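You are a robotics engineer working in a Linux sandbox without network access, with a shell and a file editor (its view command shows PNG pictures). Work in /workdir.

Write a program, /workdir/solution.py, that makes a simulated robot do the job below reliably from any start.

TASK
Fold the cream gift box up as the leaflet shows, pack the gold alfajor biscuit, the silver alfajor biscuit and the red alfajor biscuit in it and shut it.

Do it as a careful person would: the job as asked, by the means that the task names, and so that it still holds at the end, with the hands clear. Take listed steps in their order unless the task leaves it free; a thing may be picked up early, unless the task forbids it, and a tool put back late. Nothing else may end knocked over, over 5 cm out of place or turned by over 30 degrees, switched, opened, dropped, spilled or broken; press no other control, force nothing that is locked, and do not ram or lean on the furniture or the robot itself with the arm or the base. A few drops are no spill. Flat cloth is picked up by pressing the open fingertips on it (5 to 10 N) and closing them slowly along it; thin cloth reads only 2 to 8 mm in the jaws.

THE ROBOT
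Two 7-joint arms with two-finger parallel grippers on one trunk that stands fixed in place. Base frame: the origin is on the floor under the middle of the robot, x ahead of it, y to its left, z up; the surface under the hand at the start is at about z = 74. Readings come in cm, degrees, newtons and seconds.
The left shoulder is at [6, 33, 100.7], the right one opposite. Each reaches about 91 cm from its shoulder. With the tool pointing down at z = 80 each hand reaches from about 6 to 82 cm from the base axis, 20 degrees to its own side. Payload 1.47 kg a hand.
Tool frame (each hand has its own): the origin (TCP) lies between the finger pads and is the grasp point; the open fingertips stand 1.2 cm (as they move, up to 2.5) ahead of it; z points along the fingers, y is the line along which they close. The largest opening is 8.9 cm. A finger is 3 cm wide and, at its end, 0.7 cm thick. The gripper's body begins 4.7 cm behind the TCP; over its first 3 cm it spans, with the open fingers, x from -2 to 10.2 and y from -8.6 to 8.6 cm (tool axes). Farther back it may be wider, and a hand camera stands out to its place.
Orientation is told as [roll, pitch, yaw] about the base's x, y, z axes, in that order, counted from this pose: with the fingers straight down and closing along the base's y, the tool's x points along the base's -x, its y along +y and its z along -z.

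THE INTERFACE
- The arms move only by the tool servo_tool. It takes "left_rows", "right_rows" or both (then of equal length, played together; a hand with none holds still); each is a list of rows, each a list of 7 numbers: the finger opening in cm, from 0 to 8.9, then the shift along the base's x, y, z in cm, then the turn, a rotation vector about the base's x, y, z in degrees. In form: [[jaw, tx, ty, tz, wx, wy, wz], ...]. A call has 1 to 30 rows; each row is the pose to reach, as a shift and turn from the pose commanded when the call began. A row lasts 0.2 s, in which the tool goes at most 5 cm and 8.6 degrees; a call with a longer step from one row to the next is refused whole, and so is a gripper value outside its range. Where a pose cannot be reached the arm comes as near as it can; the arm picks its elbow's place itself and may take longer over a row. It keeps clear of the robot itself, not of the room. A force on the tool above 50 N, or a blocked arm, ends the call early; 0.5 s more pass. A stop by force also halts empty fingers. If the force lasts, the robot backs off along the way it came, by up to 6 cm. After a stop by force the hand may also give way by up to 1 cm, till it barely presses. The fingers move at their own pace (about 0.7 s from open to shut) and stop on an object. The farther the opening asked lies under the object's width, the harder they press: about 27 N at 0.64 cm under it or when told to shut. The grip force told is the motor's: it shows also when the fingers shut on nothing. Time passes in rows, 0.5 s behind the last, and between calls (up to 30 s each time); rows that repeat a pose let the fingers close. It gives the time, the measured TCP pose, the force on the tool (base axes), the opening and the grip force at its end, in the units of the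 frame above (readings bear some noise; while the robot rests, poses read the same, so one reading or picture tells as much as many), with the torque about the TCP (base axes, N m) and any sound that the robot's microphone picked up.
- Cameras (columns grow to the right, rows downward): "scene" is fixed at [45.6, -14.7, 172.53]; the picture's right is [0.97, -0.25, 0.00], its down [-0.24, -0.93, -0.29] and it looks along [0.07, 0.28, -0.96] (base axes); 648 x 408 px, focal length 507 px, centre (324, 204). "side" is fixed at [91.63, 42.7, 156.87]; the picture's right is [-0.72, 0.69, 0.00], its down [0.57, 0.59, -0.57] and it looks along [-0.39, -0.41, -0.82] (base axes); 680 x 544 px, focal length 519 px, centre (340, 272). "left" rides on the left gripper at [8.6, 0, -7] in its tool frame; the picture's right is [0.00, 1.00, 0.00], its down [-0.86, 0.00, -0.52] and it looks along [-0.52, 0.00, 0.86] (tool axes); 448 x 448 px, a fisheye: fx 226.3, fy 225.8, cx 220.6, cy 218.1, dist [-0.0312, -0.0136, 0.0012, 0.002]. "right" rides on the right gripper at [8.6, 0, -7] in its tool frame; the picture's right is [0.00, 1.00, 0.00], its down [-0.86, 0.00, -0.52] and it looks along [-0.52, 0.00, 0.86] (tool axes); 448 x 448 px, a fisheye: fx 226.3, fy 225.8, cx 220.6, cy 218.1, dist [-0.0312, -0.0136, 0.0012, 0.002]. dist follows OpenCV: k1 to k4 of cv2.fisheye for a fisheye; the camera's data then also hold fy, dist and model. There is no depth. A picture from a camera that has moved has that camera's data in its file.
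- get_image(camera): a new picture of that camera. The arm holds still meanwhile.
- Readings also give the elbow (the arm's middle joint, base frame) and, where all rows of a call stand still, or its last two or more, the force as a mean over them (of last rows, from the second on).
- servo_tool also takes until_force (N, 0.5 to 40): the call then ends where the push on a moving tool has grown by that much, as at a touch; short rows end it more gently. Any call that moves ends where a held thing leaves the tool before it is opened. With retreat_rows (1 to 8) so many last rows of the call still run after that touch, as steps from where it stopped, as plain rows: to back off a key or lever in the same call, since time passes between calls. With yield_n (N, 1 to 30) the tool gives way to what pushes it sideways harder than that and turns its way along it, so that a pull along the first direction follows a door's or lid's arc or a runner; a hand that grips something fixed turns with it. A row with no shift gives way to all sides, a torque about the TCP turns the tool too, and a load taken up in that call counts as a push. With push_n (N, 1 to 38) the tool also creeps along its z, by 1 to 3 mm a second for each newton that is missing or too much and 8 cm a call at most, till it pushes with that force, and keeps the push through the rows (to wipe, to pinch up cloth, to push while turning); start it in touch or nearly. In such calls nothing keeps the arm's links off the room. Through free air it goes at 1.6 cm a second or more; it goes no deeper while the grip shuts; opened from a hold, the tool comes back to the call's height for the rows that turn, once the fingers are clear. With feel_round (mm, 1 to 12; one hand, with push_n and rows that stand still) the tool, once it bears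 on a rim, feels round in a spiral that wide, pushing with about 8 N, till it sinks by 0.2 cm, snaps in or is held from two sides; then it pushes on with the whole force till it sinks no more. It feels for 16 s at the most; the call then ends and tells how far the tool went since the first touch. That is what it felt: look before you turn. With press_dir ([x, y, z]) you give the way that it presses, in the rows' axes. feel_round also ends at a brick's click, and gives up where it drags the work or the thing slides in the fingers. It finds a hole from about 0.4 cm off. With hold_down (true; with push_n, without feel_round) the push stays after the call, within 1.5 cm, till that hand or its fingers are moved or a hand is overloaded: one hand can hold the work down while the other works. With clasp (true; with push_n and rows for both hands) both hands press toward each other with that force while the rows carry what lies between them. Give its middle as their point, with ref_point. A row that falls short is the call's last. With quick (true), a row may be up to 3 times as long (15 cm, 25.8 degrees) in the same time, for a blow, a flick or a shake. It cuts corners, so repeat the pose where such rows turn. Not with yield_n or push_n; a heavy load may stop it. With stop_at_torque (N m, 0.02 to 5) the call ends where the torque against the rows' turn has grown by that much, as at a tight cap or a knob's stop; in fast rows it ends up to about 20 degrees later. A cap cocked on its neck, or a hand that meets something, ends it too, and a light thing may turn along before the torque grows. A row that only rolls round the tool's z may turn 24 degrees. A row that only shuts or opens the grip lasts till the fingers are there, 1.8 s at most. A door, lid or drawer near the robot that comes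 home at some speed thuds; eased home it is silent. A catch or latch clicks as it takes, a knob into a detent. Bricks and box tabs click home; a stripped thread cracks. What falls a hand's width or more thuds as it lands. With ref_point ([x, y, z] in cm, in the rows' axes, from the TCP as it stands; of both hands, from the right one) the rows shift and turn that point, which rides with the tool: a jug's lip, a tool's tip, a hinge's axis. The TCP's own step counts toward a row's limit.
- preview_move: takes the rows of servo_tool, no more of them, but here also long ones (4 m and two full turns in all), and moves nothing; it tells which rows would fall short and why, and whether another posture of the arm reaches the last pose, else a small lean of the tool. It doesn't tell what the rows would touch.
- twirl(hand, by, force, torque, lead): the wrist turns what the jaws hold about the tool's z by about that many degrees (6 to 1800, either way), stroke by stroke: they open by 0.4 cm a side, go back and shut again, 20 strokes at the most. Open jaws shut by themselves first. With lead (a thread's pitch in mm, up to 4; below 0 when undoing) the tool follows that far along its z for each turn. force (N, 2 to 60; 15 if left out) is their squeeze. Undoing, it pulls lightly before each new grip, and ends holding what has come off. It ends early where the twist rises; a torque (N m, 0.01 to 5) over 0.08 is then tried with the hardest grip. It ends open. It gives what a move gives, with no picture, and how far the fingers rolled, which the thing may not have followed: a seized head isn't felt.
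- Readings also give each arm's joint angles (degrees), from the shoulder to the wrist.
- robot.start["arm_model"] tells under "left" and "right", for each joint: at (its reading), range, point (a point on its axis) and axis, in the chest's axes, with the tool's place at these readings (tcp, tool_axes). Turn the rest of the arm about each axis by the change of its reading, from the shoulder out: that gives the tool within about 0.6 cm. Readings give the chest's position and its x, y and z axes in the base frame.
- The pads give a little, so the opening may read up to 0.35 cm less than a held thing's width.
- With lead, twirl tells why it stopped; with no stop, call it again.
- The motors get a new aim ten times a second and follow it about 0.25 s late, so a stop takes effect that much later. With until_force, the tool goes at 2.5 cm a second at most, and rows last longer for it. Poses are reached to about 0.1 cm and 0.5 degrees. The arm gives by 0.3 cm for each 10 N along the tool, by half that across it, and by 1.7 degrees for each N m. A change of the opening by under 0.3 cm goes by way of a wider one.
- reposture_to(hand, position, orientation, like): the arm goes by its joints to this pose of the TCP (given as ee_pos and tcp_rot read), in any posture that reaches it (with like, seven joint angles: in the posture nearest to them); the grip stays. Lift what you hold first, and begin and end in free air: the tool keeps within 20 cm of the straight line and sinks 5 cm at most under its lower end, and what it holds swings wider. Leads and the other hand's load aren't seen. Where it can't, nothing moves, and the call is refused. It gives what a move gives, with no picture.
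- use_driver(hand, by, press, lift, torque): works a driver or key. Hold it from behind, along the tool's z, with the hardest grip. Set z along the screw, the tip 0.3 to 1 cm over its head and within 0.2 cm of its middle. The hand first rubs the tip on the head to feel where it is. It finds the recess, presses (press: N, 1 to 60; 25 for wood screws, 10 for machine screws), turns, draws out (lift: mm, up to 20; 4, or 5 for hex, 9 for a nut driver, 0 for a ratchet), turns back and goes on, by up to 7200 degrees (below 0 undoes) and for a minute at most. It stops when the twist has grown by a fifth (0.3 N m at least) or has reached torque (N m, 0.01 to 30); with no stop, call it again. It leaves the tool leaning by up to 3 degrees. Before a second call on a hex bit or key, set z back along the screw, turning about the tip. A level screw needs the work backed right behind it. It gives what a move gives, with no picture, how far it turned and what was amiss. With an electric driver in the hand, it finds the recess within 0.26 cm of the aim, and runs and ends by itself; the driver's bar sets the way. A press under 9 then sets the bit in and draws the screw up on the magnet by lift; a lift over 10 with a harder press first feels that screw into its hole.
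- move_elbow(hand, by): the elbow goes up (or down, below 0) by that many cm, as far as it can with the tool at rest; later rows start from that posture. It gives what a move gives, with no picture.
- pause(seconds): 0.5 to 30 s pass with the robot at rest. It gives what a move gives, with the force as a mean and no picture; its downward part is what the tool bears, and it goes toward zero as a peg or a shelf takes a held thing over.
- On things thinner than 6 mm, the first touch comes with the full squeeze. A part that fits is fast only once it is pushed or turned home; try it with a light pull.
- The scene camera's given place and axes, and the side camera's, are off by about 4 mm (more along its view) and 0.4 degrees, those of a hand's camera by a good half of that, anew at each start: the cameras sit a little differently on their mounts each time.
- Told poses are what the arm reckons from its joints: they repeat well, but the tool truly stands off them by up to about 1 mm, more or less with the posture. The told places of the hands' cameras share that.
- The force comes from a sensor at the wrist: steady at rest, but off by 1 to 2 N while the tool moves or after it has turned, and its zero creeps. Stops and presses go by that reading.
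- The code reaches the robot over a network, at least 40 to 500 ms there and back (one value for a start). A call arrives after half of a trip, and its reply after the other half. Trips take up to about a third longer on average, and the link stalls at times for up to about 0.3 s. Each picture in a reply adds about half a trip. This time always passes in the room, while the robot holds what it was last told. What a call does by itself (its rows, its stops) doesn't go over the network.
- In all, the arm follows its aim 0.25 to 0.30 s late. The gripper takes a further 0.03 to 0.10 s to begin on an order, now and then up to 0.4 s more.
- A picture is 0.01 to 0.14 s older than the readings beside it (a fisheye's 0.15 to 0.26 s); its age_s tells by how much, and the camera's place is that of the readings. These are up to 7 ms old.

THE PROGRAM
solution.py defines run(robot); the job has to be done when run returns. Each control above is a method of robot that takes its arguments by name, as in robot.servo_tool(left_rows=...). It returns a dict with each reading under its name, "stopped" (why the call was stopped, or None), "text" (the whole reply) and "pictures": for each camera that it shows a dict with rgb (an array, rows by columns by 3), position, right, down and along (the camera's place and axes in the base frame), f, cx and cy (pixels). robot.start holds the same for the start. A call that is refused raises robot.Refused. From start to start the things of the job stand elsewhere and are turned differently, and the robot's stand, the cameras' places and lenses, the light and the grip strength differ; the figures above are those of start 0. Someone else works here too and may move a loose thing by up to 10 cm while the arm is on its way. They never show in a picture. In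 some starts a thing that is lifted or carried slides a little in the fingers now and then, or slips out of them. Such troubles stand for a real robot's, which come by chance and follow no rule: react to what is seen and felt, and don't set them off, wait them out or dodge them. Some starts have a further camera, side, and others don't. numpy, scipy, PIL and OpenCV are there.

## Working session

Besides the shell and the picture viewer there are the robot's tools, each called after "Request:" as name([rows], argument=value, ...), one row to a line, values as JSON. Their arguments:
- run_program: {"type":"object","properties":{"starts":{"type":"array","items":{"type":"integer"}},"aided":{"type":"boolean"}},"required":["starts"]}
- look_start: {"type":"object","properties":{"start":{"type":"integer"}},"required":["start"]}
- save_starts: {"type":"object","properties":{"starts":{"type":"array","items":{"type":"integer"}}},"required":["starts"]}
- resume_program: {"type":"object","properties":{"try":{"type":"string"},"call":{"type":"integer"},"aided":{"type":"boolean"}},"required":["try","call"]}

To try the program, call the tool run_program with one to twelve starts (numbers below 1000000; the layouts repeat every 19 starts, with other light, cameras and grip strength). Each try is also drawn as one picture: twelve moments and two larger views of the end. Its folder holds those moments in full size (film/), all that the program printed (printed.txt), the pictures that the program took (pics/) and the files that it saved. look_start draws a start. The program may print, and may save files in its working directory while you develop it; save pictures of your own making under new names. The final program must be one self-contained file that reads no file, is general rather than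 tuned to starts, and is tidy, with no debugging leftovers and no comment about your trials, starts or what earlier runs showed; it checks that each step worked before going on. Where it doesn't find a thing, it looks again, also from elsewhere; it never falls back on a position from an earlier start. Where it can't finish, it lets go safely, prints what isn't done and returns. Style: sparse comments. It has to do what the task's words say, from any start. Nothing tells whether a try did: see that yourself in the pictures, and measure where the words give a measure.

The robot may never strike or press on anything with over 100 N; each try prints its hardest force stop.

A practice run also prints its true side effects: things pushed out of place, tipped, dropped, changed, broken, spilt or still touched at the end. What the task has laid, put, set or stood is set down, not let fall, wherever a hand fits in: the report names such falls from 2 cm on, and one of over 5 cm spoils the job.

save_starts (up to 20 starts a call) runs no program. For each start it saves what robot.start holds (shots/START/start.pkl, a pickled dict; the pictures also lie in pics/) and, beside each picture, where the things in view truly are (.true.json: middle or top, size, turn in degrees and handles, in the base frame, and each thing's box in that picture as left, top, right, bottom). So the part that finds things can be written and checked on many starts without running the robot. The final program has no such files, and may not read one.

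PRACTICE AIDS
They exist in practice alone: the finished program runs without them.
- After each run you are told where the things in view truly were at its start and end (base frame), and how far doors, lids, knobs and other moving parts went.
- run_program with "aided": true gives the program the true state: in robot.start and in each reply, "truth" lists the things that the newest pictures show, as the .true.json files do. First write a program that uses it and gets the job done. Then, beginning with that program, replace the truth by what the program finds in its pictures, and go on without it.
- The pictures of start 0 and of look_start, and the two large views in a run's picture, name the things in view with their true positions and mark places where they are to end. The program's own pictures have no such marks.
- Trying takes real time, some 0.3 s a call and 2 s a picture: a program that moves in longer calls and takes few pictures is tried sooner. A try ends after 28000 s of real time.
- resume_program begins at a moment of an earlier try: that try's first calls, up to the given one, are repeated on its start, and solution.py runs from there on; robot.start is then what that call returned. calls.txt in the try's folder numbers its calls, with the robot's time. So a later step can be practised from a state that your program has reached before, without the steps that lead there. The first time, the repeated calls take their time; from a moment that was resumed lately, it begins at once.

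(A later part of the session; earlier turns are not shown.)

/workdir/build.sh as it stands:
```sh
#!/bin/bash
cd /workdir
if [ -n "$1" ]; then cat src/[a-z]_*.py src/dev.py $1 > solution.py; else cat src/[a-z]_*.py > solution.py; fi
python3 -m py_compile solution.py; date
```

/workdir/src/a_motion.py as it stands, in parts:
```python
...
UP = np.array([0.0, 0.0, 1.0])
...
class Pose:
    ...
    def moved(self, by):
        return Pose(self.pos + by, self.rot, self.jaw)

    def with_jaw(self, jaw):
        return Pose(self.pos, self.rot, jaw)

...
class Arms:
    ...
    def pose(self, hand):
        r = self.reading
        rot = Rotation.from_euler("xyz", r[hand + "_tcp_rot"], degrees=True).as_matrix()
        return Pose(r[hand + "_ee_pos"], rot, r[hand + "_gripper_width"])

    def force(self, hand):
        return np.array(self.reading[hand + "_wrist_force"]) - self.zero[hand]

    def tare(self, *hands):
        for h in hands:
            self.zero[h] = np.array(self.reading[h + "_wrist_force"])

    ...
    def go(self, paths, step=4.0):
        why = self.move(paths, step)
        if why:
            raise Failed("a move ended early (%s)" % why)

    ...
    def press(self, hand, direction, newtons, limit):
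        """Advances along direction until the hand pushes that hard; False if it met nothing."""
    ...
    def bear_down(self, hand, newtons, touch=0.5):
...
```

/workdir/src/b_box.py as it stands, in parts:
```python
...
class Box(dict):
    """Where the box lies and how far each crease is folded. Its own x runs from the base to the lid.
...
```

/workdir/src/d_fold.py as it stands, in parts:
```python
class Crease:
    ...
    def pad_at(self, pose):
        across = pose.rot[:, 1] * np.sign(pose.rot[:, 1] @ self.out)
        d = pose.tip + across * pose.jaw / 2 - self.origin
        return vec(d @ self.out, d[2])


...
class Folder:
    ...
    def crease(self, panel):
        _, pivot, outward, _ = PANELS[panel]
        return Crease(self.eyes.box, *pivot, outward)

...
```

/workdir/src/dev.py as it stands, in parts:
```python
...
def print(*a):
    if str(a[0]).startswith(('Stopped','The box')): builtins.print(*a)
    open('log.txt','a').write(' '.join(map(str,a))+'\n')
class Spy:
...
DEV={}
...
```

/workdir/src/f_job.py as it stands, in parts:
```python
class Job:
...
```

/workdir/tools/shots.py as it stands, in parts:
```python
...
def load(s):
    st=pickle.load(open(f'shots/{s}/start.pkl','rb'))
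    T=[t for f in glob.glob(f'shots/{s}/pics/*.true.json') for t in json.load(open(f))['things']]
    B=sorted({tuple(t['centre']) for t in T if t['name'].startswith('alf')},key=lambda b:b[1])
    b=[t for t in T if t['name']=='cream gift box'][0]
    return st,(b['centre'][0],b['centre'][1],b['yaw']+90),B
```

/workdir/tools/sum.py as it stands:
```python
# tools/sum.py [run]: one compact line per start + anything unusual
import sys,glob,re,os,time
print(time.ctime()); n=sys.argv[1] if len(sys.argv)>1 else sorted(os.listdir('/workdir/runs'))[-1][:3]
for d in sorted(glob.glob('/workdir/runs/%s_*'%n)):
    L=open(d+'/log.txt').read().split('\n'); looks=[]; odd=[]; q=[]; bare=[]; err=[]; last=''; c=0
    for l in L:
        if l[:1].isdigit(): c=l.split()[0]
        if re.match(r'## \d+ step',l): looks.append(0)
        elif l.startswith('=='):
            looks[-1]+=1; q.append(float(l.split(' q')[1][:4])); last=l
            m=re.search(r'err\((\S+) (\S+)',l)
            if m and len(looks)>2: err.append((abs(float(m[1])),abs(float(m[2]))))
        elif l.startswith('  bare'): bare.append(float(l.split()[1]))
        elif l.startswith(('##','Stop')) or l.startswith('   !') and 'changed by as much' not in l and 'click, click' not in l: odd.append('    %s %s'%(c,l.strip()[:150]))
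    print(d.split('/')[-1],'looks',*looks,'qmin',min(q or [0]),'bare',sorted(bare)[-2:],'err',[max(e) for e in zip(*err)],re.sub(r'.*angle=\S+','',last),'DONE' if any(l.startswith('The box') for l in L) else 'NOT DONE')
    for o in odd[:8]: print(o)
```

Request:
run_program(starts=[4,8,2,9,15,17], aided=true)

```text
start 4: the program ran to its end; ended at 544 s after 283 calls; force stops 0; side effects: none; picture: runs/031_start4/film.png
truly, at the start (base frame, cm): cream gift box middle [61.2, -2.4, 74.1], turned -96.0 degrees; alfajor biscuit middle [59.9, 29.3, 74.9], turned -15.0 degrees; cream gift box inside top [61.3, -2.5, 74.3], turned -96.0 degrees; alfajor biscuit middle [86.7, -22.9, 74.9], turned 103.0 degrees; alfajor biscuit middle [69.3, 19.3, 74.9], turned 0.0 degrees; cream gift box right front ear middle [51.8, -13.8, 74.1], turned to -0.0 degrees (shut 90.0, open 0.0); cream gift box right side middle [59.8, -14.7, 74.1], turned to 0.0 degrees (shut 90.0, open 0.0); cream gift box right back ear middle [67.5, -15.5, 74.1], turned to 0.0 degrees (shut 90.0, open 0.0); cream gift box left front ear middle [54.6, 10.7, 74.1], turned to -0.0 degrees (shut 90.0, open 0.0); cream gift box front wall middle [53.4, -1.6, 74.1], turned to -0.0 degrees (shut 90.0, open 0.0); cream gift box right lid wing middle [75.2, -15.3, 74.1], turned to 0.0 degrees (shut 90.0, open 0.0); cream gift box wall top middle [50.9, -1.3, 74.1], turned to -0.0 degrees (shut 90.0, open 0.0); cream gift box inner wall middle [48.5, -1.0, 74.1], turned to -0.0 degrees (shut 90.0, open 0.0); cream gift box back wall middle [69.0, -3.3, 74.1], turned to -0.0 degrees (shut 90.0, open 0.0); cream gift box left side middle [62.6, 9.8, 74.1], turned to 0.0 degrees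 (shut 90.0, open 0.0); cream gift box lid middle [76.2, -4.1, 74.1], turned to -0.0 degrees (shut 90.0, open 0.0)
truly, at the end (base frame, cm): cream gift box middle [59.9, -0.2, 74.1], turned -1.0 degrees; alfajor biscuit middle [59.9, 29.3, 74.9], turned -15.0 degrees; cream gift box inside top [59.9, 0.0, 74.3], turned -1.0 degrees; alfajor biscuit middle [86.7, -22.9, 74.9], turned 103.0 degrees; alfajor biscuit middle [67.2, 38.0, 74.9], turned 0.0 degrees; cream gift box left lid wing middle [49.1, 15.4, 74.2], turned to 0.0 degrees (shut 90.0, open 0.0); cream gift box lid flap middle [60.5, 21.8, 74.2], turned to -0.0 degrees (shut 90.0, open 0.0); cream gift box lid middle [60.3, 14.9, 74.2], turned to -0.0 degrees (shut 90.0, open 0.0); cream gift box inner wall middle [59.6, -13.0, 74.2], turned to -1.0 degrees (shut 90.0, open 0.0); cream gift box left front ear middle [52.0, -5.6, 76.7], turned to 83.5 degrees (shut 90.0, open 0.0); cream gift box left back ear middle [52.0, 5.6, 76.6], turned to 82.9 degrees (shut 90.0, open 0.0); cream gift box wall top middle [59.7, -10.5, 74.2], turned to 0.5 degrees (shut 90.0, open 0.0); cream gift box front wall middle [59.7, -8.0, 74.2], turned to 0.4 degrees (shut 90.0, open 0.0); cream gift box back wall middle [60.1, 7.6, 74.2], turned to 0.0 degrees (shut 90.0, open 0.0); cream gift box left side middle [49.5, 0.0, 76.3], turned to 81.4 degrees (shut 90.0, open 0.0); cream gift box right front ear middle [67.8, -6.0, 76.9], turned to 84.2 degrees (shut 90.0, open 0.0)
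truly, parts that move: cream gift box right front ear turns from 90 (shut) to 0 (open) degrees: -0 at the start, -7.1 to 148.4 on the way, 84.2 at the end; cream gift box right side turns from 90 (shut) to 0 (open) degrees: 0 at the start, 0 to 137.8 on the way, 76.1 at the end; cream gift box right back ear turns from 90 (shut) to 0 (open) degrees: 0 at the start, -7.1 to 146.7 on the way, 82.9 at the end; cream gift box left front ear turns from 90 (shut) to 0 (open) degrees: -0 at the start, -6.7 to 147 on the way, 83.5 at the end; cream gift box front wall turns from 90 (shut) to 0 (open) degrees: -0 at the start, -0 to 0.8 on the way, 0.4 at the end; cream gift box right lid wing turns from 90 (shut) to 0 (open) degrees: 0 at the start, 0 to 0 on the way, 0 at the end; cream gift box wall top turns from 90 (shut) to 0 (open) degrees: -0 at the start, -0.6 to 0.5 on the way, 0.5 at the end; cream gift box inner wall turns from 90 (shut) to 0 (open) degrees: -0 at the start, -1 to -0 on the way, -1 at the end
Stopped while folding and locking the front wall: the edge kept slipping off the finger. Not done: folding and locking the front wall, folding the back wall, folding the lid's flap and wings, packing the biscuits, shutting the lid.

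start 8: the program ran to its end; ended at 853 s after 452 calls; force stops 0; side effects: none; picture: runs/031_start8/film.png
truly, at the start (base frame, cm): cream gift box middle [61.7, -1.0, 74.1], turned 122.0 degrees; alfajor biscuit middle [40.0, 17.4, 74.9], turned 163.0 degrees; cream gift box inside top [61.6, -1.1, 74.3], turned 122.0 degrees; alfajor biscuit middle [56.7, -37.1, 74.9], turned 101.0 degrees; alfajor biscuit middle [59.2, 20.4, 74.9], turned 54.0 degrees; cream gift box right side middle [55.1, 9.4, 74.1], turned to 0.0 degrees (shut 90.0, open 0.0); cream gift box right back ear middle [48.6, 5.2, 74.1], turned to 0.0 degrees (shut 90.0, open 0.0); cream gift box right front ear middle [61.9, 13.7, 74.1], turned to -0.0 degrees (shut 90.0, open 0.0); cream gift box right lid wing middle [42.7, 0.2, 74.1], turned to 0.0 degrees (shut 90.0, open 0.0); cream gift box lid flap middle [43.1, -12.8, 74.1], turned to 0.0 degrees (shut 90.0, open 0.0); cream gift box lid middle [48.9, -9.1, 74.1], turned to -0.0 degrees (shut 90.0, open 0.0); cream gift box left lid wing middle [54.7, -18.8, 74.1], turned to 0.0 degrees (shut 90.0, open 0.0); cream gift box back wall middle [55.1, -5.2, 74.1], turned to -0.0 degrees (shut 90.0, open 0.0); cream gift box left back ear middle [61.7, -15.6, 74.1], turned to 0.0 degrees (shut 90.0, open 0.0); cream gift box front wall middle [68.3, 3.2, 74.1], turned to -0.0 degrees (shut 90.0, open 0.0); cream gift box wall top middle [70.4, 4.5, 74.1], turned to -0.0 degrees (shut 90.0, open 0.0)
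truly, at the end (base frame, cm): cream gift box middle [54.0, 1.3, 74.1], turned 0.0 degrees; cream gift box inside top [54.0, 1.4, 74.3], turned 0.0 degrees; alfajor biscuit middle [59.7, 1.2, 75.2], turned -170.0 degrees; alfajor biscuit middle [48.0, 1.8, 75.2], turned 144.0 degrees; cream gift box left back ear middle [46.3, 6.6, 76.3], turned to 89.3 degrees (shut 90.0, open 0.0); cream gift box back wall middle [54.0, 7.0, 76.3], turned to 87.1 degrees (shut 90.0, open 0.0); cream gift box wall top middle [54.0, -4.1, 78.5], turned to 88.4 degrees (shut 90.0, open 0.0); cream gift box left front ear middle [46.5, -4.1, 76.3], turned to 89.5 degrees (shut 90.0, open 0.0); cream gift box front wall middle [54.0, -4.4, 76.3], turned to 89.3 degrees (shut 90.0, open 0.0); cream gift box lid middle [54.0, 2.0, 78.4], turned to 93.2 degrees (shut 90.0, open 0.0); cream gift box inner wall middle [54.0, -3.7, 76.4], turned to 90.7 degrees (shut 90.0, open 0.0); cream gift box lid flap middle [54.0, -3.3, 76.7], turned to 86.3 degrees (shut 90.0, open 0.0); cream gift box right back ear middle [61.8, 6.6, 76.3], turned to 89.3 degrees (shut 90.0, open 0.0); cream gift box left lid wing middle [44.4, 1.8, 76.9], turned to 94.4 degrees (shut 90.0, open 0.0); cream gift box left side middle [43.8, 1.3, 76.3], turned to 89.6 degrees (shut 90.0, open 0.0); cream gift box right front ear middle [61.5, -4.1, 76.3], turned to 89.5 degrees (shut 90.0, open 0.0)
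truly, parts that move: cream gift box right side turns from 90 (shut) to 0 (open) degrees: 0 at the start, -0.2 to 138.5 on the way, 89 at the end; cream gift box right back ear turns from 90 (shut) to 0 (open) degrees: 0 at the start, -8.5 to 146.9 on the way, 89.3 at the end; cream gift box right front ear turns from 90 (shut) to 0 (open) degrees: -0 at the start, -8.5 to 146.6 on the way, 89.5 at the end; cream gift box right lid wing turns from 90 (shut) to 0 (open) degrees: 0 at the start, -0.1 to 159.9 on the way, 93.9 at the end; cream gift box lid flap turns from 90 (shut) to 0 (open) degrees: 0 at the start, 0 to 102.7 on the way, 86.3 at the end; cream gift box lid turns from 90 (shut) to 0 (open) degrees: -0 at the start, -0.2 to 93.2 on the way, 93.2 at the end; cream gift box left lid wing turns from 90 (shut) to 0 (open) degrees: 0 at the start, 0 to 160.5 on the way, 94.4 at the end; cream gift box back wall turns from 90 (shut) to 0 (open) degrees: -0 at the start, -0.2 to 90.6 on the way, 87.1 at the end
The box is folded, packed and shut.

start 2: the program ran to its end; ended at 912 s after 413 calls; force stops 0; side effects: none; picture: runs/031_start2/film.png
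truly, at the start (base frame, cm): cream gift box middle [55.1, 0.8, 74.1], turned -102.0 degrees; alfajor biscuit middle [49.2, 35.3, 74.9], turned 56.0 degrees; cream gift box inside top [55.3, 0.8, 74.3], turned -102.0 degrees; alfajor biscuit middle [62.1, -23.8, 74.9], turned -60.0 degrees; alfajor biscuit middle [61.8, 33.6, 74.9], turned 86.0 degrees; cream gift box right front ear middle [44.7, -9.5, 74.1], turned to -0.0 degrees (shut 90.0, open 0.0); cream gift box right side middle [52.5, -11.2, 74.1], turned to 0.0 degrees (shut 90.0, open 0.0); cream gift box inner wall middle [42.6, 3.5, 74.1], turned to -0.0 degrees (shut 90.0, open 0.0); cream gift box left front ear middle [49.8, 14.5, 74.1], turned to -0.0 degrees (shut 90.0, open 0.0); cream gift box wall top middle [45.0, 3.0, 74.1], turned to -0.0 degrees (shut 90.0, open 0.0); cream gift box front wall middle [47.4, 2.5, 74.1], turned to -0.0 degrees (shut 90.0, open 0.0); cream gift box right back ear middle [60.1, -12.8, 74.1], turned to 0.0 degrees (shut 90.0, open 0.0); cream gift box left side middle [57.7, 12.9, 74.1], turned to 0.0 degrees (shut 90.0, open 0.0); cream gift box back wall middle [62.8, -0.8, 74.1], turned to -0.0 degrees (shut 90.0, open 0.0)
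truly, at the end (base frame, cm): cream gift box middle [54.1, 1.0, 74.1], turned -1.0 degrees; alfajor biscuit middle [48.4, 1.6, 75.2], turned 146.0 degrees; cream gift box inside top [54.1, 1.2, 74.3], turned -1.0 degrees; alfajor biscuit middle [59.6, 1.0, 75.2], turned 27.0 degrees; alfajor biscuit middle [54.3, 1.4, 75.2], turned 175.0 degrees; cream gift box left back ear middle [46.4, 6.4, 76.3], turned to 89.3 degrees (shut 90.0, open 0.0); cream gift box wall top middle [54.0, -4.3, 78.5], turned to 86.0 degrees (shut 90.0, open 0.0); cream gift box back wall middle [54.1, 6.8, 76.3], turned to 87.1 degrees (shut 90.0, open 0.0); cream gift box left front ear middle [46.6, -4.2, 76.3], turned to 89.5 degrees (shut 90.0, open 0.0); cream gift box front wall middle [54.0, -4.7, 76.3], turned to 89.3 degrees (shut 90.0, open 0.0); cream gift box inner wall middle [54.0, -3.9, 76.4], turned to 93.0 degrees (shut 90.0, open 0.0); cream gift box lid flap middle [54.0, -3.5, 76.5], turned to 85.6 degrees (shut 90.0, open 0.0); cream gift box lid middle [54.1, 1.7, 78.4], turned to 93.9 degrees (shut 90.0, open 0.0); cream gift box right back ear middle [61.9, 6.3, 76.3], turned to 89.3 degrees (shut 90.0, open 0.0); cream gift box left lid wing middle [44.5, 1.6, 76.8], turned to 93.9 degrees (shut 90.0, open 0.0); cream gift box left side middle [43.9, 1.1, 76.3], turned to 89.6 degrees (shut 90.0, open 0.0)
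truly, parts that move: cream gift box right front ear turns from 90 (shut) to 0 (open) degrees: -0 at the start, -4.8 to 148.7 on the way, 89.5 at the end; cream gift box right side turns from 90 (shut) to 0 (open) degrees: 0 at the start, 0 to 136.7 on the way, 88.9 at the end; cream gift box inner wall turns from 90 (shut) to 0 (open) degrees: -0 at the start, -1.6 to 110 on the way, 93 at the end; cream gift box left front ear turns from 90 (shut) to 0 (open) degrees: -0 at the start, -6.5 to 145.3 on the way, 89.5 at the end; cream gift box wall top turns from 90 (shut) to 0 (open) degrees: -0 at the start, -1.1 to 97.9 on the way, 86 at the end; cream gift box front wall turns from 90 (shut) to 0 (open) degrees: -0 at the start, -0 to 90.6 on the way, 89.3 at the end; cream gift box right back ear turns from 90 (shut) to 0 (open) degrees: 0 at the start, -4.8 to 145.9 on the way, 89.3 at the end; cream gift box left side turns from 90 (shut) to 0 (open) degrees: 0 at the start, 0 to 137.5 on the way, 89.6 at the end
The box is folded, packed and shut.

start 9: the program ran to its end; ended at 1065 s after 542 calls; force stops 0; side effects: alfajor gold broken; picture: runs/031_start9/film.png
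truly, at the start (base frame, cm): cream gift box middle [61.4, 5.5, 74.1], turned 134.0 degrees; alfajor biscuit middle [51.4, 25.7, 74.9], turned -92.0 degrees; cream gift box inside top [61.3, 5.4, 74.3], turned 134.0 degrees; alfajor biscuit middle [61.9, -27.6, 74.9], turned 13.0 degrees; alfajor biscuit middle [74.3, 32.3, 74.9], turned -107.0 degrees; cream gift box lid flap middle [45.5, -9.6, 74.1], turned to 0.0 degrees (shut 90.0, open 0.0); cream gift box lid middle [50.5, -4.9, 74.1], turned to -0.0 degrees (shut 90.0, open 0.0); cream gift box left lid wing middle [58.0, -13.2, 74.1], turned to 0.0 degrees (shut 90.0, open 0.0); cream gift box right lid wing middle [42.5, 3.1, 74.1], turned to 0.0 degrees (shut 90.0, open 0.0); cream gift box back wall middle [55.8, 0.2, 74.1], turned to -0.0 degrees (shut 90.0, open 0.0); cream gift box left back ear middle [64.3, -8.7, 74.1], turned to 0.0 degrees (shut 90.0, open 0.0); cream gift box right back ear middle [47.3, 9.1, 74.1], turned to 0.0 degrees (shut 90.0, open 0.0); cream gift box left side middle [69.9, -3.4, 74.1], turned to 0.0 degrees (shut 90.0, open 0.0); cream gift box right side middle [52.9, 14.5, 74.1], turned to 0.0 degrees (shut 90.0, open 0.0); cream gift box right front ear middle [58.8, 20.0, 74.1], turned to -0.0 degrees (shut 90.0, open 0.0); cream gift box front wall middle [67.1, 10.9, 74.1], turned to -0.0 degrees (shut 90.0, open 0.0)
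truly, at the end (base frame, cm): cream gift box middle [55.6, 0.9, 74.1], turned -1.0 degrees; alfajor biscuit middle [55.8, 1.5, 75.2], turned -2.0 degrees; cream gift box inside top [55.6, 1.1, 74.3], turned -1.0 degrees; alfajor biscuit middle [61.3, 0.9, 75.2], turned 101.0 degrees; alfajor biscuit middle [49.7, 1.5, 75.2], turned -17.0 degrees; cream gift box left back ear middle [47.9, 6.4, 76.3], turned to 89.3 degrees (shut 90.0, open 0.0); cream gift box wall top middle [55.6, -4.4, 78.5], turned to 87.1 degrees (shut 90.0, open 0.0); cream gift box back wall middle [55.7, 6.7, 76.3], turned to 87.1 degrees (shut 90.0, open 0.0); cream gift box left front ear middle [48.1, -4.3, 76.3], turned to 89.5 degrees (shut 90.0, open 0.0); cream gift box front wall middle [55.6, -4.8, 76.3], turned to 89.3 degrees (shut 90.0, open 0.0); cream gift box inner wall middle [55.6, -4.0, 76.4], turned to 91.9 degrees (shut 90.0, open 0.0); cream gift box lid flap middle [55.6, -3.6, 76.7], turned to 86.3 degrees (shut 90.0, open 0.0); cream gift box lid middle [55.6, 1.6, 78.4], turned to 93.1 degrees (shut 90.0, open 0.0); cream gift box left lid wing middle [46.0, 1.5, 76.9], turned to 93.7 degrees (shut 90.0, open 0.0); cream gift box left side middle [45.4, 1.0, 76.3], turned to 89.5 degrees (shut 90.0, open 0.0); cream gift box right back ear middle [63.4, 6.2, 76.3], turned to 89.3 degrees (shut 90.0, open 0.0)
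truly, parts that move: cream gift box lid flap turns from 90 (shut) to 0 (open) degrees: 0 at the start, 0 to 106.7 on the way, 86.3 at the end; cream gift box lid turns from 90 (shut) to 0 (open) degrees: -0 at the start, -0.2 to 93.1 on the way, 93.1 at the end; cream gift box left lid wing turns from 90 (shut) to 0 (open) degrees: 0 at the start, 0 to 159.2 on the way, 93.7 at the end; cream gift box right lid wing turns from 90 (shut) to 0 (open) degrees: 0 at the start, -0.1 to 157.9 on the way, 92.8 at the end; cream gift box back wall turns from 90 (shut) to 0 (open) degrees: -0 at the start, -0.1 to 90.6 on the way, 87.1 at the end; cream gift box left back ear turns from 90 (shut) to 0 (open) degrees: 0 at the start, -10.4 to 144.5 on the way, 89.3 at the end; cream gift box right back ear turns from 90 (shut) to 0 (open) degrees: 0 at the start, -9.1 to 146.7 on the way, 89.3 at the end; cream gift box left side turns from 90 (shut) to 0 (open) degrees: 0 at the start, 0 to 139.3 on the way, 89.5 at the end
The box is folded, packed and shut.

start 15: the program ran to its end; ended at 756 s after 394 calls; force stops 0; side effects: none; picture: runs/031_start15/film.png
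truly, at the start (base frame, cm): cream gift box middle [59.9, -5.7, 74.1], turned -158.0 degrees; alfajor biscuit middle [39.6, 27.3, 74.9], turned 72.0 degrees; cream gift box inside top [60.0, -5.9, 74.3], turned -158.0 degrees; alfajor biscuit middle [44.1, -34.8, 74.9], turned -163.0 degrees; alfajor biscuit middle [50.5, 25.3, 74.9], turned 74.0 degrees; cream gift box inner wall middle [55.1, 6.1, 74.1], turned to -0.0 degrees (shut 90.0, open 0.0); cream gift box wall top middle [56.0, 3.8, 74.1], turned to -0.0 degrees (shut 90.0, open 0.0); cream gift box front wall middle [56.9, 1.5, 74.1], turned to -0.0 degrees (shut 90.0, open 0.0); cream gift box right front ear middle [45.5, -3.0, 74.1], turned to -0.0 degrees (shut 90.0, open 0.0); cream gift box left front ear middle [68.3, 6.3, 74.1], turned to -0.0 degrees (shut 90.0, open 0.0); cream gift box right back ear middle [51.4, -17.6, 74.1], turned to 0.0 degrees (shut 90.0, open 0.0); cream gift box right side middle [48.5, -10.4, 74.1], turned to 0.0 degrees (shut 90.0, open 0.0); cream gift box right lid wing middle [55.3, -24.2, 74.1], turned to 0.0 degrees (shut 90.0, open 0.0); cream gift box left side middle [71.3, -1.1, 74.1], turned to 0.0 degrees (shut 90.0, open 0.0); cream gift box back wall middle [62.8, -13.0, 74.1], turned to -0.0 degrees (shut 90.0, open 0.0); cream gift box lid middle [65.6, -19.8, 74.1], turned to -0.0 degrees (shut 90.0, open 0.0)
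truly, at the end (base frame, cm): cream gift box middle [54.1, 1.2, 74.1], turned 0.0 degrees; alfajor biscuit middle [54.1, 1.6, 75.2], turned 162.0 degrees; cream gift box inside top [54.1, 1.3, 74.3], turned 0.0 degrees; alfajor biscuit middle [59.8, 1.0, 75.2], turned -74.0 degrees; alfajor biscuit middle [48.2, 1.6, 75.2], turned 164.0 degrees; cream gift box left back ear middle [46.4, 6.6, 76.3], turned to 89.3 degrees (shut 90.0, open 0.0); cream gift box back wall middle [54.2, 6.9, 76.3], turned to 87.0 degrees (shut 90.0, open 0.0); cream gift box wall top middle [54.1, -4.2, 78.5], turned to 85.7 degrees (shut 90.0, open 0.0); cream gift box left front ear middle [46.6, -4.1, 76.3], turned to 89.5 degrees (shut 90.0, open 0.0); cream gift box front wall middle [54.1, -4.5, 76.3], turned to 89.3 degrees (shut 90.0, open 0.0); cream gift box lid middle [54.1, 1.9, 78.5], turned to 92.1 degrees (shut 90.0, open 0.0); cream gift box lid flap middle [54.1, -3.4, 76.9], turned to 87.2 degrees (shut 90.0, open 0.0); cream gift box inner wall middle [54.1, -3.8, 76.4], turned to 93.4 degrees (shut 90.0, open 0.0); cream gift box left lid wing middle [44.6, 1.7, 77.0], turned to 96.0 degrees (shut 90.0, open 0.0); cream gift box right back ear middle [61.9, 6.4, 76.3], turned to 89.3 degrees (shut 90.0, open 0.0); cream gift box left side middle [43.9, 1.2, 76.3], turned to 89.5 degrees (shut 90.0, open 0.0)
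truly, parts that move: cream gift box inner wall turns from 90 (shut) to 0 (open) degrees: -0 at the start, -0.9 to 110.4 on the way, 93.4 at the end; cream gift box wall top turns from 90 (shut) to 0 (open) degrees: -0 at the start, -1.3 to 97.6 on the way, 85.7 at the end; cream gift box front wall turns from 90 (shut) to 0 (open) degrees: -0 at the start, -0 to 90.9 on the way, 89.3 at the end; cream gift box right front ear turns from 90 (shut) to 0 (open) degrees: -0 at the start, -7.7 to 147.5 on the way, 89.5 at the end; cream gift box left front ear turns from 90 (shut) to 0 (open) degrees: -0 at the start, -9.8 to 147.2 on the way, 89.5 at the end; cream gift box right back ear turns from 90 (shut) to 0 (open) degrees: 0 at the start, -7.7 to 145.6 on the way, 89.3 at the end; cream gift box right side turns from 90 (shut) to 0 (open) degrees: 0 at the start, 0 to 138.1 on the way, 88.9 at the end; cream gift box right lid wing turns from 90 (shut) to 0 (open) degrees: 0 at the start, -0.1 to 158.4 on the way, 93 at the end
The box is folded, packed and shut.

start 17: the program ran to its end; ended at 654 s after 355 calls; force stops 0; side effects: none; picture: runs/031_start17/film.png
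truly, at the start (base frame, cm): cream gift box middle [63.3, -3.3, 74.1], turned 117.0 degrees; alfajor biscuit middle [54.1, 19.4, 74.9], turned -62.0 degrees; cream gift box inside top [63.2, -3.4, 74.3], turned 117.0 degrees; alfajor biscuit middle [77.5, -24.6, 74.9], turned 77.0 degrees; alfajor biscuit middle [71.7, 21.0, 74.9], turned 85.0 degrees; cream gift box lid flap middle [43.8, -13.4, 74.1], turned to 0.0 degrees (shut 90.0, open 0.0); cream gift box lid middle [49.9, -10.3, 74.1], turned to -0.0 degrees (shut 90.0, open 0.0); cream gift box left lid wing middle [54.8, -20.4, 74.1], turned to 0.0 degrees (shut 90.0, open 0.0); cream gift box back wall middle [56.4, -6.9, 74.1], turned to -0.0 degrees (shut 90.0, open 0.0); cream gift box right lid wing middle [44.5, -0.4, 74.1], turned to 0.0 degrees (shut 90.0, open 0.0); cream gift box left back ear middle [62.1, -17.8, 74.1], turned to 0.0 degrees (shut 90.0, open 0.0); cream gift box right back ear middle [50.8, 4.0, 74.1], turned to 0.0 degrees (shut 90.0, open 0.0); cream gift box right side middle [57.7, 7.6, 74.1], turned to 0.0 degrees (shut 90.0, open 0.0); cream gift box left side middle [69.0, -14.3, 74.1], turned to 0.0 degrees (shut 90.0, open 0.0); cream gift box right front ear middle [64.8, 11.3, 74.1], turned to -0.0 degrees (shut 90.0, open 0.0)
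truly, at the end (base frame, cm): cream gift box middle [54.5, 0.0, 74.1], turned 0.0 degrees; alfajor biscuit middle [51.6, 32.1, 74.9], turned -62.0 degrees; cream gift box inside top [54.5, 0.2, 74.3], turned 0.0 degrees; alfajor biscuit middle [77.5, -24.6, 74.9], turned 77.0 degrees; alfajor biscuit middle [67.4, 29.9, 74.9], turned 85.0 degrees; cream gift box lid flap middle [54.5, 22.0, 74.2], turned to 0.2 degrees (shut 90.0, open 0.0); cream gift box left lid wing middle [43.3, 15.4, 74.2], turned to 0.2 degrees (shut 90.0, open 0.0); cream gift box lid middle [54.5, 15.1, 74.2], turned to -0.1 degrees (shut 90.0, open 0.0); cream gift box inner wall middle [54.4, -12.8, 74.2], turned to -1.0 degrees (shut 90.0, open 0.0); cream gift box wall top middle [54.4, -10.3, 74.2], turned to 0.7 degrees (shut 90.0, open 0.0); cream gift box left back ear middle [46.4, 5.7, 76.6], turned to 82.0 degrees (shut 90.0, open 0.0); cream gift box left front ear middle [46.7, -5.6, 76.6], turned to 84.1 degrees (shut 90.0, open 0.0); cream gift box front wall middle [54.4, -7.8, 74.2], turned to 0.2 degrees (shut 90.0, open 0.0); cream gift box back wall middle [54.5, 7.8, 74.2], turned to 0.1 degrees (shut 90.0, open 0.0); cream gift box right lid wing middle [65.8, 15.3, 74.2], turned to 0.1 degrees (shut 90.0, open 0.0); cream gift box right front ear middle [62.5, -5.6, 76.9], turned to 84.0 degrees (shut 90.0, open 0.0)
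truly, parts that move: cream gift box lid flap turns from 90 (shut) to 0 (open) degrees: 0 at the start, 0 to 0.3 on the way, 0.2 at the end; cream gift box lid turns from 90 (shut) to 0 (open) degrees: -0 at the start, -0.2 to 0.1 on the way, -0.1 at the end; cream gift box left lid wing turns from 90 (shut) to 0 (open) degrees: 0 at the start, -0.1 to 0.3 on the way, 0.2 at the end; cream gift box back wall turns from 90 (shut) to 0 (open) degrees: -0 at the start, -0.2 to 0.2 on the way, 0.1 at the end; cream gift box right lid wing turns from 90 (shut) to 0 (open) degrees: 0 at the start, -0.1 to 0.1 on the way, 0.1 at the end; cream gift box left back ear turns from 90 (shut) to 0 (open) degrees: 0 at the start, -9.1 to 144.6 on the way, 82 at the end; cream gift box right back ear turns from 90 (shut) to 0 (open) degrees: 0 at the start, -8.1 to 146.2 on the way, 83 at the end; cream gift box right side turns from 90 (shut) to 0 (open) degrees: 0 at the start, -0.1 to 138.3 on the way, 76.9 at the end
Stopped while folding and locking the front wall: the edge kept slipping off the finger. Not done: folding and locking the front wall, folding the back wall, folding the lid's flap and wings, packing the biscuits, shutting the lid.
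```

```bash
cd /workdir && python3 tools/sum.py
```

```text
Wed Dec 23 00:35:43 2026
031_start15 looks 1 4 2 2 3 1 5 3 2 qmin 0.8 bare [0.001, 0.004] err [0.17, 0.24]  back wall=84.4/87 lid=98.9/92 flap=88.8/87 DONE
    161 ! ['stopped in row 4 (right hand): the held thing left the tool; the commanded pose is now the measured one']
031_start17 looks 1 8 2 2 5 qmin 0.84 bare [0.0, 0.0] err [0.29, 0.14]  front wall=5.1/0 wall top=-3.8/1 inner wall=-4.1/-1 left side=75.9/82 right side=77.7 NOT DONE
    242 ## FAILED the edge kept slipping off the finger
    277 ## FAILED the edge kept slipping off the finger
    311 ## FAILED the edge kept slipping off the finger
    345 ## FAILED the edge kept slipping off the finger
    349 ## FAILED the edge kept slipping off the finger
    355 Stopped while folding and locking the front wall: the edge kept slipping off the finger. Not done: folding and locking the front wall, folding the bac
031_start2 looks 2 4 2 2 3 1 5 3 2 qmin 0.83 bare [0.0, 0.0] err [0.28, 0.23]  back wall=84.8/87 lid=102.2/94 flap=88.8/86 DONE
031_start4 looks 1 4 2 2 5 qmin 0.88 bare [0.0, 0.0] err [0.28, 0.11]  front wall=5.9/0 wall top=-4.1/0 inner wall=-4.2/-1 left side=78.5/81 right side=76.8 NOT DONE
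    175 ## FAILED the edge kept slipping off the finger
    208 ## FAILED the edge kept slipping off the finger
    241 ## FAILED the edge kept slipping off the finger
    273 ## FAILED the edge kept slipping off the finger
    277 ## FAILED the edge kept slipping off the finger
    283 Stopped while folding and locking the front wall: the edge kept slipping off the finger. Not done: folding and locking the front wall, folding the bac
031_start8 looks 1 6 2 2 3 1 5 3 2 qmin 0.74 bare [0.003, 0.003] err [0.16, 0.26]  back wall=83.6/87 lid=92.1/93 flap=80.8/86 DONE
031_start9 looks 1 7 2 2 4 2 5 3 2 qmin 0.9 bare [0.001, 0.004] err [0.27, 0.19]  back wall=82.4/87 lid=102.7/93 flap=88.8/86 DONE
    229 ## FAILED the edge kept slipping off the finger
    269 ! ['stopped in row 3 (right hand): the held thing left the tool; the commanded pose is now the measured one']
```

```bash
cd /workdir; cat > tools/L <<'E'
#!/bin/bash
# tools/L run_dir from to
awk -v a=$2 -v b=$3 '/^[0-9]/{n=$1} n>=a && n<=b' /workdir/runs/$1/log.txt | grep -v '^  b.* None' | cut -c1-${4:-170}
E
chmod +x tools/L; tools/L 031_start17 215 224; echo; for s in 2 8 9 15 17 4; do echo $s; grep -E ' (pry|press) ' runs/031_start$s/log.txt | grep -B1 -E 'R\(.* [56]\.[0-9]+ w3.[0-9]\) .*FW=[23]' | cut -c1-150; done; grep -E "fetch|^  b gold \[" runs/031_start9/log.txt | cut -c1-120 | grep -B1 -A8 -E "fetch.* L\(.* 7\.[0-9]+ w[78]" | head -50
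```

```text
216 392s approach L(55.1 -1.0 1.48 w0.0) R(55.0 -17.7 1.15 w3.0) RBE=83 RS=77
  bare 0.000
220 396s bear_down L(55.1 -1.0 0.44 w0.0) Fl(-4 3 16) Fr(0 1 -1) box[55.0, -3.4, 74.1] 90/0
221 397s press L(55.1 -1.0 0.43 w0.0) Fl(-6 5 22) Fr(0 1 -1)
222 398s pry Fl(-6 4 22) R(55.0 -17.7 1.23 w3.0) Fr(0 1 -1) box[55.0, -3.5, 74.1] 90/0
223 400s pry Fl(-5 4 22) R(55.1 -17.7 0.20 w3.0) Fr(0 0 3) box[55.1, -3.5, 74.1] 90/0
224 401s pry Fl(-5 4 22) R(55.1 -16.6 0.17 w3.2) Fr(-2 -10 5)

2
162 324s press Fl(-6 2 20) R(54.2 -16.7 0.16 w3.2) Fr(-1 -8 5)
163 328s pry Fl(-5 2 20) R(54.2 -14.4 5.90 w3.1) Fr(0 -6 2) FW=28 IW=12 WT=13
8
212 357s pry Fl(-3 3 19) R(54.0 -16.5 0.21 w3.2) Fr(-3 -8 3)
213 361s pry Fl(-3 3 19) R(54.0 -14.1 5.79 w3.2) Fr(-1 -6 1) box[54.0, -3.3, 74.1] 90/0 FW=24 IW=14 LBE=83 WT=16
9
251 450s pry Fl(-3 3 20) R(55.2 -16.0 0.18 w3.2) Fr(-2 -11 5)
252 454s pry Fl(-3 4 21) R(55.3 -13.6 5.72 w3.1) Fr(0 -7 2) box[55.4, -2.8, 74.1] 89/0 FW=24 IW=13 WT=21
15
161 279s pry Fl(0 1 2) R(54.1 -16.6 0.54 w3.0) box[54.2, -3.4, 74.1] 90/0 FW=4 LFE=83
162 282s pry L(54.3 -1.2 0.44 w0.0) Fl(-4 3 22) R(54.1 -14.2 5.82 w3.1) Fr(-1 -7 2) FW=29 IW=11 WT=12
17
4
  b gold [51.59 25.82] [0.19 0.12]
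17 29s fetch L(51.6 25.8 7.98 w8.0) R(46.0 -30.1 21.51 w0.0)
  b gold [51.25 25.78] [-0.15  0.08]
20 31s fetch L(51.2 25.8 6.02 w8.0)
21 34s fetch L(51.3 25.8 0.98 w8.0)
22 36s fetch L(51.3 25.8 0.32 w4.7) Fl(-1 0 2)
23 39s fetch L(51.6 32.0 1.49 w4.7)
24 41s fetch L(51.5 32.1 0.31 w4.7)
25 42s fetch L(51.6 32.1 0.57 w6.2)
26 44s fetch L(51.5 32.0 7.56 w6.2)
286 541s fetch L(45.1 6.1 7.93 w8.1) R(46.0 -30.0 21.39 w0.0) RBE=83
293 553s fetch L(62.2 -27.9 8.59 w8.0) R(46.1 -30.0 21.42 w0.0) RBE=83 RS=89
300 566s fetch L(62.1 -27.9 8.60 w8.0) R(46.1 -30.0 21.38 w0.0) Fr(-0 -0 -1) RBE=83 RS=89
307 578s fetch L(62.1 -27.9 8.63 w8.0) R(46.1 -30.0 21.38 w0.0) RBE=83 RS=89
314 591s fetch L(62.1 -27.9 8.65 w8.0) R(46.1 -30.0 21.40 w0.0) RBE=83 RS=89
321 603s fetch L(46.0 30.0 21.40 w0.0) R(62.0 -27.8 7.91 w8.1) RBE=83 RS=89
324 605s fetch R(62.1 -27.7 5.92 w8.1) Fr(-0 -0 -1)
325 608s fetch R(62.1 -27.6 0.95 w8.1)
326 610s fetch R(62.1 -27.6 0.26 w4.8) Fr(-0 -0 3)
327 612s fetch R(62.0 -29.5 1.41 w4.8)
328 614s fetch R(62.0 -29.6 0.26 w4.8)
329 616s fetch R(62.0 -29.6 0.50 w6.2)
330 617s fetch R(62.0 -29.6 7.45 w6.2)
450 872s fetch L(51.5 32.0 7.94 w8.0) R(46.0 -30.0 21.53 w0.0) BW=43
  b gold [51.57 31.98] [-0.13 -0.12]
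453 875s fetch L(51.5 32.0 6.07 w8.0)
454 878s fetch L(51.5 31.9 1.01 w8.0)
455 880s fetch L(51.5 32.0 0.31 w4.7)
456 886s fetch L(51.5 0.8 3.15 w4.7) RBE=85
457 888s fetch L(51.5 0.8 0.58 w4.8) Fl(-0 1 2)
458 890s fetch L(51.5 0.8 0.75 w6.2)
459 891s fetch L(51.5 0.8 7.80 w6.2)
--
473 918s fetch L(51.5 22.0 7.65 w6.2)
474 922s fetch L(51.5 21.9 7.98 w8.0) R(46.0 -30.0 21.52 w0.0)
477 925s fetch L(51.8 21.8 5.98 w8.0)
478 928s fetch L(51.8 21.8 1.03 w8.0)
479 930s fetch L(51.8 21.8 0.37 w4.7) Fl(-0 0 2)
480 934s fetch L(51.6 6.6 3.03 w4.7) RBE=85
481 937s fetch L(51.6 6.6 0.64 w4.7)
482 938s fetch L(51.6 6.6 0.91 w6.2)
483 940s fetch L(51.6 6.6 7.90 w6.2)
  b gold [51.65  0.5 ] [ 0.05 -0.3 ]
```

```bash
cd /workdir && tools/L 031_start17 225 240 | grep -E "R\(" ; for s in 2 8 9 15 17 4; do echo $s $(grep -E "fetch .*w4\.[0-9]" runs/031_start$s/log.txt | grep -oE "[LR]\([^)]*w4\.[0-9]" | sed -E 's/\(.* w//' | uniq -c | tr -s ' \n' ' '); done; python3 - <<'E'
import pickle,glob
for f in sorted(glob.glob('runs/031_start9/fit*.pkl')):
    seen=pickle.load(open(f,'rb'))[4]
    for n,e in seen.items():
        if n.startswith('alf') and f[-7:-4] in('016',): print({k:v for k,v in e.items() if k!='box'}); break
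    ks={k for n,e in seen.items() if n.startswith('alf') for k in e}
    if len(ks)!=globals().get('o'): print(f[-10:],ks)
    o=len(ks)
E
ls runs/031_start9 | grep -v -E "fit|state"; cat runs/031_start9/printed.txt; grep -n -E "^  b silver \[" runs/031_start9/log.txt | awk -F'[][]' '{split($4,a," "); if (a[1]^2+a[2]^2>1) print}' | head; tools/L 031_start9 460 474 | grep -v "^=="| cut -c1-110
```

```text
225 402s press Fl(-5 4 22) R(55.1 -16.6 0.17 w3.1) Fr(-3 -8 6)
226 406s pry Fl(-5 3 21) R(55.0 -13.9 5.94 w3.0) Fr(0 1 -1)
228 411s pry Fl(-4 3 22) R(55.0 -17.6 6.31 w3.0) Fr(0 1 -1)
229 412s pry Fl(-4 4 22) R(55.1 -17.6 1.19 w3.0) Fr(-0 1 -1)
230 414s pry Fl(-4 3 21) R(55.0 -17.7 0.20 w3.0) Fr(-1 -0 3)
231 416s pry Fl(-3 3 21) R(55.1 -16.5 0.17 w3.2) Fr(-2 -13 6)
232 417s press Fl(-3 3 21) R(55.1 -16.5 0.17 w3.2) Fr(-2 -10 6)
233 420s pry Fl(-3 3 21) R(55.0 -13.8 5.87 w3.0) Fr(0 1 -1) box[55.1, -3.4, 74.1] 90/0
235 426s pry Fl(-3 3 21) R(55.1 -17.6 6.14 w3.0) Fr(0 1 -1) box[55.2, -3.5, 74.1] 90/0
236 427s pry Fl(-3 4 21) R(55.0 -17.6 1.21 w3.0)
237 428s pry Fl(-3 3 21) R(55.0 -17.6 0.21 w3.0) Fr(0 0 2)
238 430s pry Fl(-2 5 22) R(55.2 -16.4 0.15 w3.3) Fr(-3 -15 7) box[55.2, -3.3, 74.1] 90/0
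239 431s press Fl(-3 5 22) R(55.2 -16.4 0.16 w3.2) Fr(-1 -12 5)
240 435s pry Fl(-2 5 21) R(55.0 -13.5 5.75 w3.0)
2 3 R4.9 9 L4.8 4 R4.9 2 R4.8
8
9 3 L4.7 3 R4.8 2 L4.7 4 L4.8 3 L4.7 3 R4.9
15 6 L4.9 3 R4.8
17 3 L4.9 3 L4.8
4
fit012.pkl {'tilt', 'size', 'centre', 'name', 'foot_top_z', 'yaw'}
{'name': 'alfajor biscuit', 'centre': [51.4, 25.7, 74.9], 'size': [5.3, 5.3, 1.8], 'yaw': -92.0, 'tilt': 0, 'foot_top_z': [74.0, 75.8]}
calls.txt
film
film.png
log.txt
pics
printed.txt
solution.py
The box is folded, packed and shut.
274:  b silver [44.99  6.04] [ -6.71 -26.06]
460 894s pair L(49.3 11.3 21.32 w0.0) R(49.3 -9.8 21.23 w0.0) LLW=95 RLW=94
  b gold [51.7   0.56] [ 0.1  -0.24]
  b red [74.6  32.15] [ 0.3  -0.15]
464 900s fetch L(74.6 32.2 8.12 w8.0) R(46.0 -30.0 21.53 w0.0) BW=43 LF=54
  b red [74.23 32.23] [-0.07 -0.07]
467 903s fetch L(74.3 32.2 6.15 w8.0)
468 906s fetch L(74.2 32.2 1.07 w8.0)
469 908s fetch L(74.2 32.2 0.39 w4.8)
470 912s fetch L(51.5 22.0 1.56 w4.8) FW=89 IW=92 LFE=90 WT=87
471 914s fetch L(51.5 22.1 0.39 w4.8)
   ! ["stopped in row 5 (left hand): the force on the tool changed by as much as was asked; the commanded pose
472 916s fetch L(51.5 22.1 0.64 w6.2)
473 918s fetch L(51.5 22.0 7.65 w6.2)
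474 922s fetch L(51.5 21.9 7.98 w8.0) R(46.0 -30.0 21.52 w0.0)
  b red [51.77 21.9 ] [ 0.27 -0.1 ]
```

```bash
cd /workdir && cat > exp/e30.py <<'E'
def T(r): return ' '.join('%.1f'%r.seen[n]['now'] for n in ('front wall','wall top','inner wall') if n in r.seen)
def run(robot):
    r=DEV['r']=Spy(robot); job=DEV['job']=Job(r); arms=job.arms; r.get_image(camera='right')
    e=r.seen['']; job.eyes.box=Box(x=e['centre'][0],y=e['centre'][1],angle=e['yaw']+90)
    c=job.folder.crease('front wall'); h=c.hand; L=9.15
    arms.aim['left']=arms.aim['left'].with_jaw(0); arms.aim[h]=arms.aim[h].with_jaw(3)
    arms.bear_down('left',22,0.73)
    for lean,along in ((7,0),(2,0),(15,0),(7,5.6)):
        pad=lambda u,z:c.pad(u,z,lean).moved(c.along*along)
        arms.go({h:pad(L+1.3,1)}); arms.tare(h); arms.go({h:pad(L+1.3,-.15)},.4); arms.press(h,-UP,3.5,.8)
        print('>>',lean,along,'down',c.pad_at(arms.pose(h)),arms.force(h))
        arms.go({h:arms.aim[h].moved(-c.out*1.7)},.4); arms.press(h,-c.out,8,1.2)
        for i in range(9):
            print('>>',c.pad_at(arms.pose(h)),arms.force(h),T(r))
            arms.go({h:arms.aim[h].moved(UP*.12)})
        arms.go({h:arms.aim[h].moved(c.out*2)})
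E
./build.sh exp/e30.py
```

```text
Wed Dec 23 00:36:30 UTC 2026
```

Request:
resume_program(try="031_start17", call=217, aided=true)

```text
start 17: the program ran to its end; ended at 469 s after 67 calls; force stops 0; side effects: gift is still touched; picture: runs/032_start17/film.png
truly, at the start (base frame, cm): cream gift box middle [63.3, -3.3, 74.1], turned 117.0 degrees; alfajor biscuit middle [54.1, 19.4, 74.9], turned -62.0 degrees; cream gift box inside top [63.2, -3.4, 74.3], turned 117.0 degrees; alfajor biscuit middle [77.5, -24.6, 74.9], turned 77.0 degrees; alfajor biscuit middle [71.7, 21.0, 74.9], turned 85.0 degrees; cream gift box lid flap middle [43.8, -13.4, 74.1], turned to 0.0 degrees (shut 90.0, open 0.0); cream gift box lid middle [49.9, -10.3, 74.1], turned to -0.0 degrees (shut 90.0, open 0.0); cream gift box left lid wing middle [54.8, -20.4, 74.1], turned to 0.0 degrees (shut 90.0, open 0.0); cream gift box back wall middle [56.4, -6.9, 74.1], turned to -0.0 degrees (shut 90.0, open 0.0); cream gift box right lid wing middle [44.5, -0.4, 74.1], turned to 0.0 degrees (shut 90.0, open 0.0); cream gift box left back ear middle [62.1, -17.8, 74.1], turned to 0.0 degrees (shut 90.0, open 0.0); cream gift box right back ear middle [50.8, 4.0, 74.1], turned to 0.0 degrees (shut 90.0, open 0.0); cream gift box right side middle [57.7, 7.6, 74.1], turned to 0.0 degrees (shut 90.0, open 0.0); cream gift box left side middle [69.0, -14.3, 74.1], turned to 0.0 degrees (shut 90.0, open 0.0); cream gift box right front ear middle [64.8, 11.3, 74.1], turned to -0.0 degrees (shut 90.0, open 0.0)
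truly, at the end (base frame, cm): cream gift box middle [55.2, -3.4, 74.1], turned 0.0 degrees; alfajor biscuit middle [51.6, 32.1, 74.9], turned -62.0 degrees; cream gift box inside top [55.2, -3.3, 74.3], turned 0.0 degrees; alfajor biscuit middle [77.5, -24.6, 74.9], turned 77.0 degrees; alfajor biscuit middle [67.4, 29.9, 74.9], turned 85.0 degrees; cream gift box back wall middle [55.2, 4.4, 74.1], turned to 0.1 degrees (shut 90.0, open 0.0); cream gift box inner wall middle [55.1, -16.2, 74.3], turned to 1.3 degrees (shut 90.0, open 0.0); cream gift box wall top middle [55.1, -13.7, 74.2], turned to 1.3 degrees (shut 90.0, open 0.0); cream gift box left back ear middle [47.1, 2.2, 76.6], turned to 82.3 degrees (shut 90.0, open 0.0); cream gift box right back ear middle [63.4, 2.2, 76.8], turned to 83.2 degrees (shut 90.0, open 0.0); cream gift box front wall middle [55.1, -11.3, 74.2], turned to 0.5 degrees (shut 90.0, open 0.0); cream gift box right front ear middle [63.2, -9.0, 76.9], turned to 84.2 degrees (shut 90.0, open 0.0); cream gift box left side middle [44.7, -3.4, 76.3], turned to 82.3 degrees (shut 90.0, open 0.0); cream gift box right side middle [65.8, -3.4, 76.3], turned to 76.9 degrees (shut 90.0, open 0.0); cream gift box lid middle [55.2, 11.7, 74.2], turned to -0.0 degrees (shut 90.0, open 0.0); cream gift box left front ear middle [47.4, -9.0, 76.6], turned to 84.4 degrees (shut 90.0, open 0.0)
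truly, parts that move: cream gift box lid flap turns from 90 (shut) to 0 (open) degrees: 0 at the start, 0 to 0.3 on the way, 0.2 at the end; cream gift box lid turns from 90 (shut) to 0 (open) degrees: -0 at the start, -0 to 0.1 on the way, -0 at the end; cream gift box left lid wing turns from 90 (shut) to 0 (open) degrees: 0 at the start, -0.1 to 0.3 on the way, 0.3 at the end; cream gift box back wall turns from 90 (shut) to 0 (open) degrees: -0 at the start, -0.2 to 0.2 on the way, 0.1 at the end; cream gift box right lid wing turns from 90 (shut) to 0 (open) degrees: 0 at the start, -0.1 to 0.1 on the way, 0 at the end; cream gift box left back ear turns from 90 (shut) to 0 (open) degrees: 0 at the start, -9.1 to 144.6 on the way, 82.3 at the end; cream gift box right back ear turns from 90 (shut) to 0 (open) degrees: 0 at the start, -8.1 to 146.2 on the way, 83.2 at the end; cream gift box right side turns from 90 (shut) to 0 (open) degrees: 0 at the start, -0.1 to 138.3 on the way, 76.9 at the end
```

```bash
cd /workdir; grep -E '^(>>|   !|##)' runs/032*/log.txt | cut -c1-100
```

```text
>> 7 0 down [10.48  0.01] [-0.5 -0.9  3.8]
>> [9.12 0.03] [-1.4 -8.4  4.3] 0.1 -0.1 0.1
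>> [9.12 0.03] [-1.1 -8.3  2.9] 0.2 -0.1 0.1
>> [9.12 0.04] [-0.8 -8.2  1. ] 0.2 -0.1 0.1
>> [9.1  0.05] [-0.4 -7.7 -0.4] 0.3 -0.1 0.1
>> [9.09 0.18] [-0.1 -7.8 -0.2] 1.0 0.2 0.1
>> [9.08 0.29] [-0.2 -7.9 -0.2] 1.5 0.7 0.5
>> [9.08 0.46] [-0.4 -8.  -0.2] 1.9 1.1 0.9
>> [9.07 0.5 ] [-0.4 -7.9 -0.2] 2.1 1.3 1.1
>> [9.05 0.7 ] [-0.4 -7.6 -0.1] 2.7 1.9 1.6
>> 2 0 down [10.43  0.11] [ 0.3 -0.3  3.6]
>> [7.81 0.25] [-0.2 -4.2  7.5] -0.0 -0.2 0.2
>> [7.75 0.26] [-0.2 -2.7  4.4] -0.0 -0.2 0.2
>> [7.64 0.26] [ 0.2 -1.6  2.8] -0.0 -0.2 0.2
>> [7.57 0.27] [-0.2 -0.4  0.9] -0.0 -0.2 0.2
>> [7.59 0.43] [-0.1 -0.2  0.1] -0.0 -0.2 0.2
>> [7.62 0.53] [0.1 0.  0.3] -0.0 -0.2 0.2
>> [7.6  0.68] [-0.1 -0.2  0.2] -0.0 -0.2 0.2
>> [7.51 0.81] [-0.3 -0.4  0.1] -0.0 -0.2 0.2
>> [7.49 0.92] [-0.2 -0.2 -0.2] -0.0 -0.2 0.2
>> 15 0 down [10.46  0.1 ] [-0.6 -0.3  3.3]
>> [9.06 0.1 ] [-2.9 -6.8  5.4] -0.0 -0.2 0.2
>> [9.06 0.1 ] [-0.5 -6.6  3.3] -0.0 -0.2 0.2
>> [9.06 0.1 ] [ 0.  -6.4  1.6] 0.0 -0.2 0.2
>> [9.05 0.11] [ 0.8 -5.9 -0.1] 0.0 -0.2 0.2
>> [9.06 0.29] [ 1.3 -5.8 -0.3] 0.9 0.3 0.2
>> [9.04 0.36] [-0.7 -5.8 -0.1] 1.2 0.5 0.3
>> [9.04 0.44] [ 1.2 -5.7 -0.3] 1.5 0.7 0.6
>> [9.03 0.62] [-0.6 -5.3 -0.2] 2.2 1.2 1.0
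>> [9.01 0.68] [-0.5 -5.2 -0.5] 2.4 1.4 1.1
>> 7 5.6 down [10.48  0.03] [ 0.3 -0.5  3.9]
>> [9.39 0.02] [-0.5 -8.5  7. ] 0.5 1.1 1.1
>> [9.38 0.03] [-0.3 -8.4  5.6] 0.5 1.1 1.1
>> [9.39 0.03] [ 1.  -7.8  2.2] 0.5 1.1 1.1
>> [9.38 0.03] [ 1.6 -7.4  0.8] 0.5 1.1 1.1
>> [9.38 0.07] [ 2.  -7.  -0.2] 0.8 1.1 1.1
>> [9.38 0.22] [ 2.1 -7.1 -0.3] 1.7 1.1 1.1
>> [9.38 0.25] [ 2.  -7.3 -0.2] 1.9 1.1 1.1
>> [9.38 0.39] [ 2.  -7.3 -0.2] 2.8 1.1 1.1
>> [9.37 0.54] [ 2.  -7.  -0.1] 3.5 1.6 1.1
```

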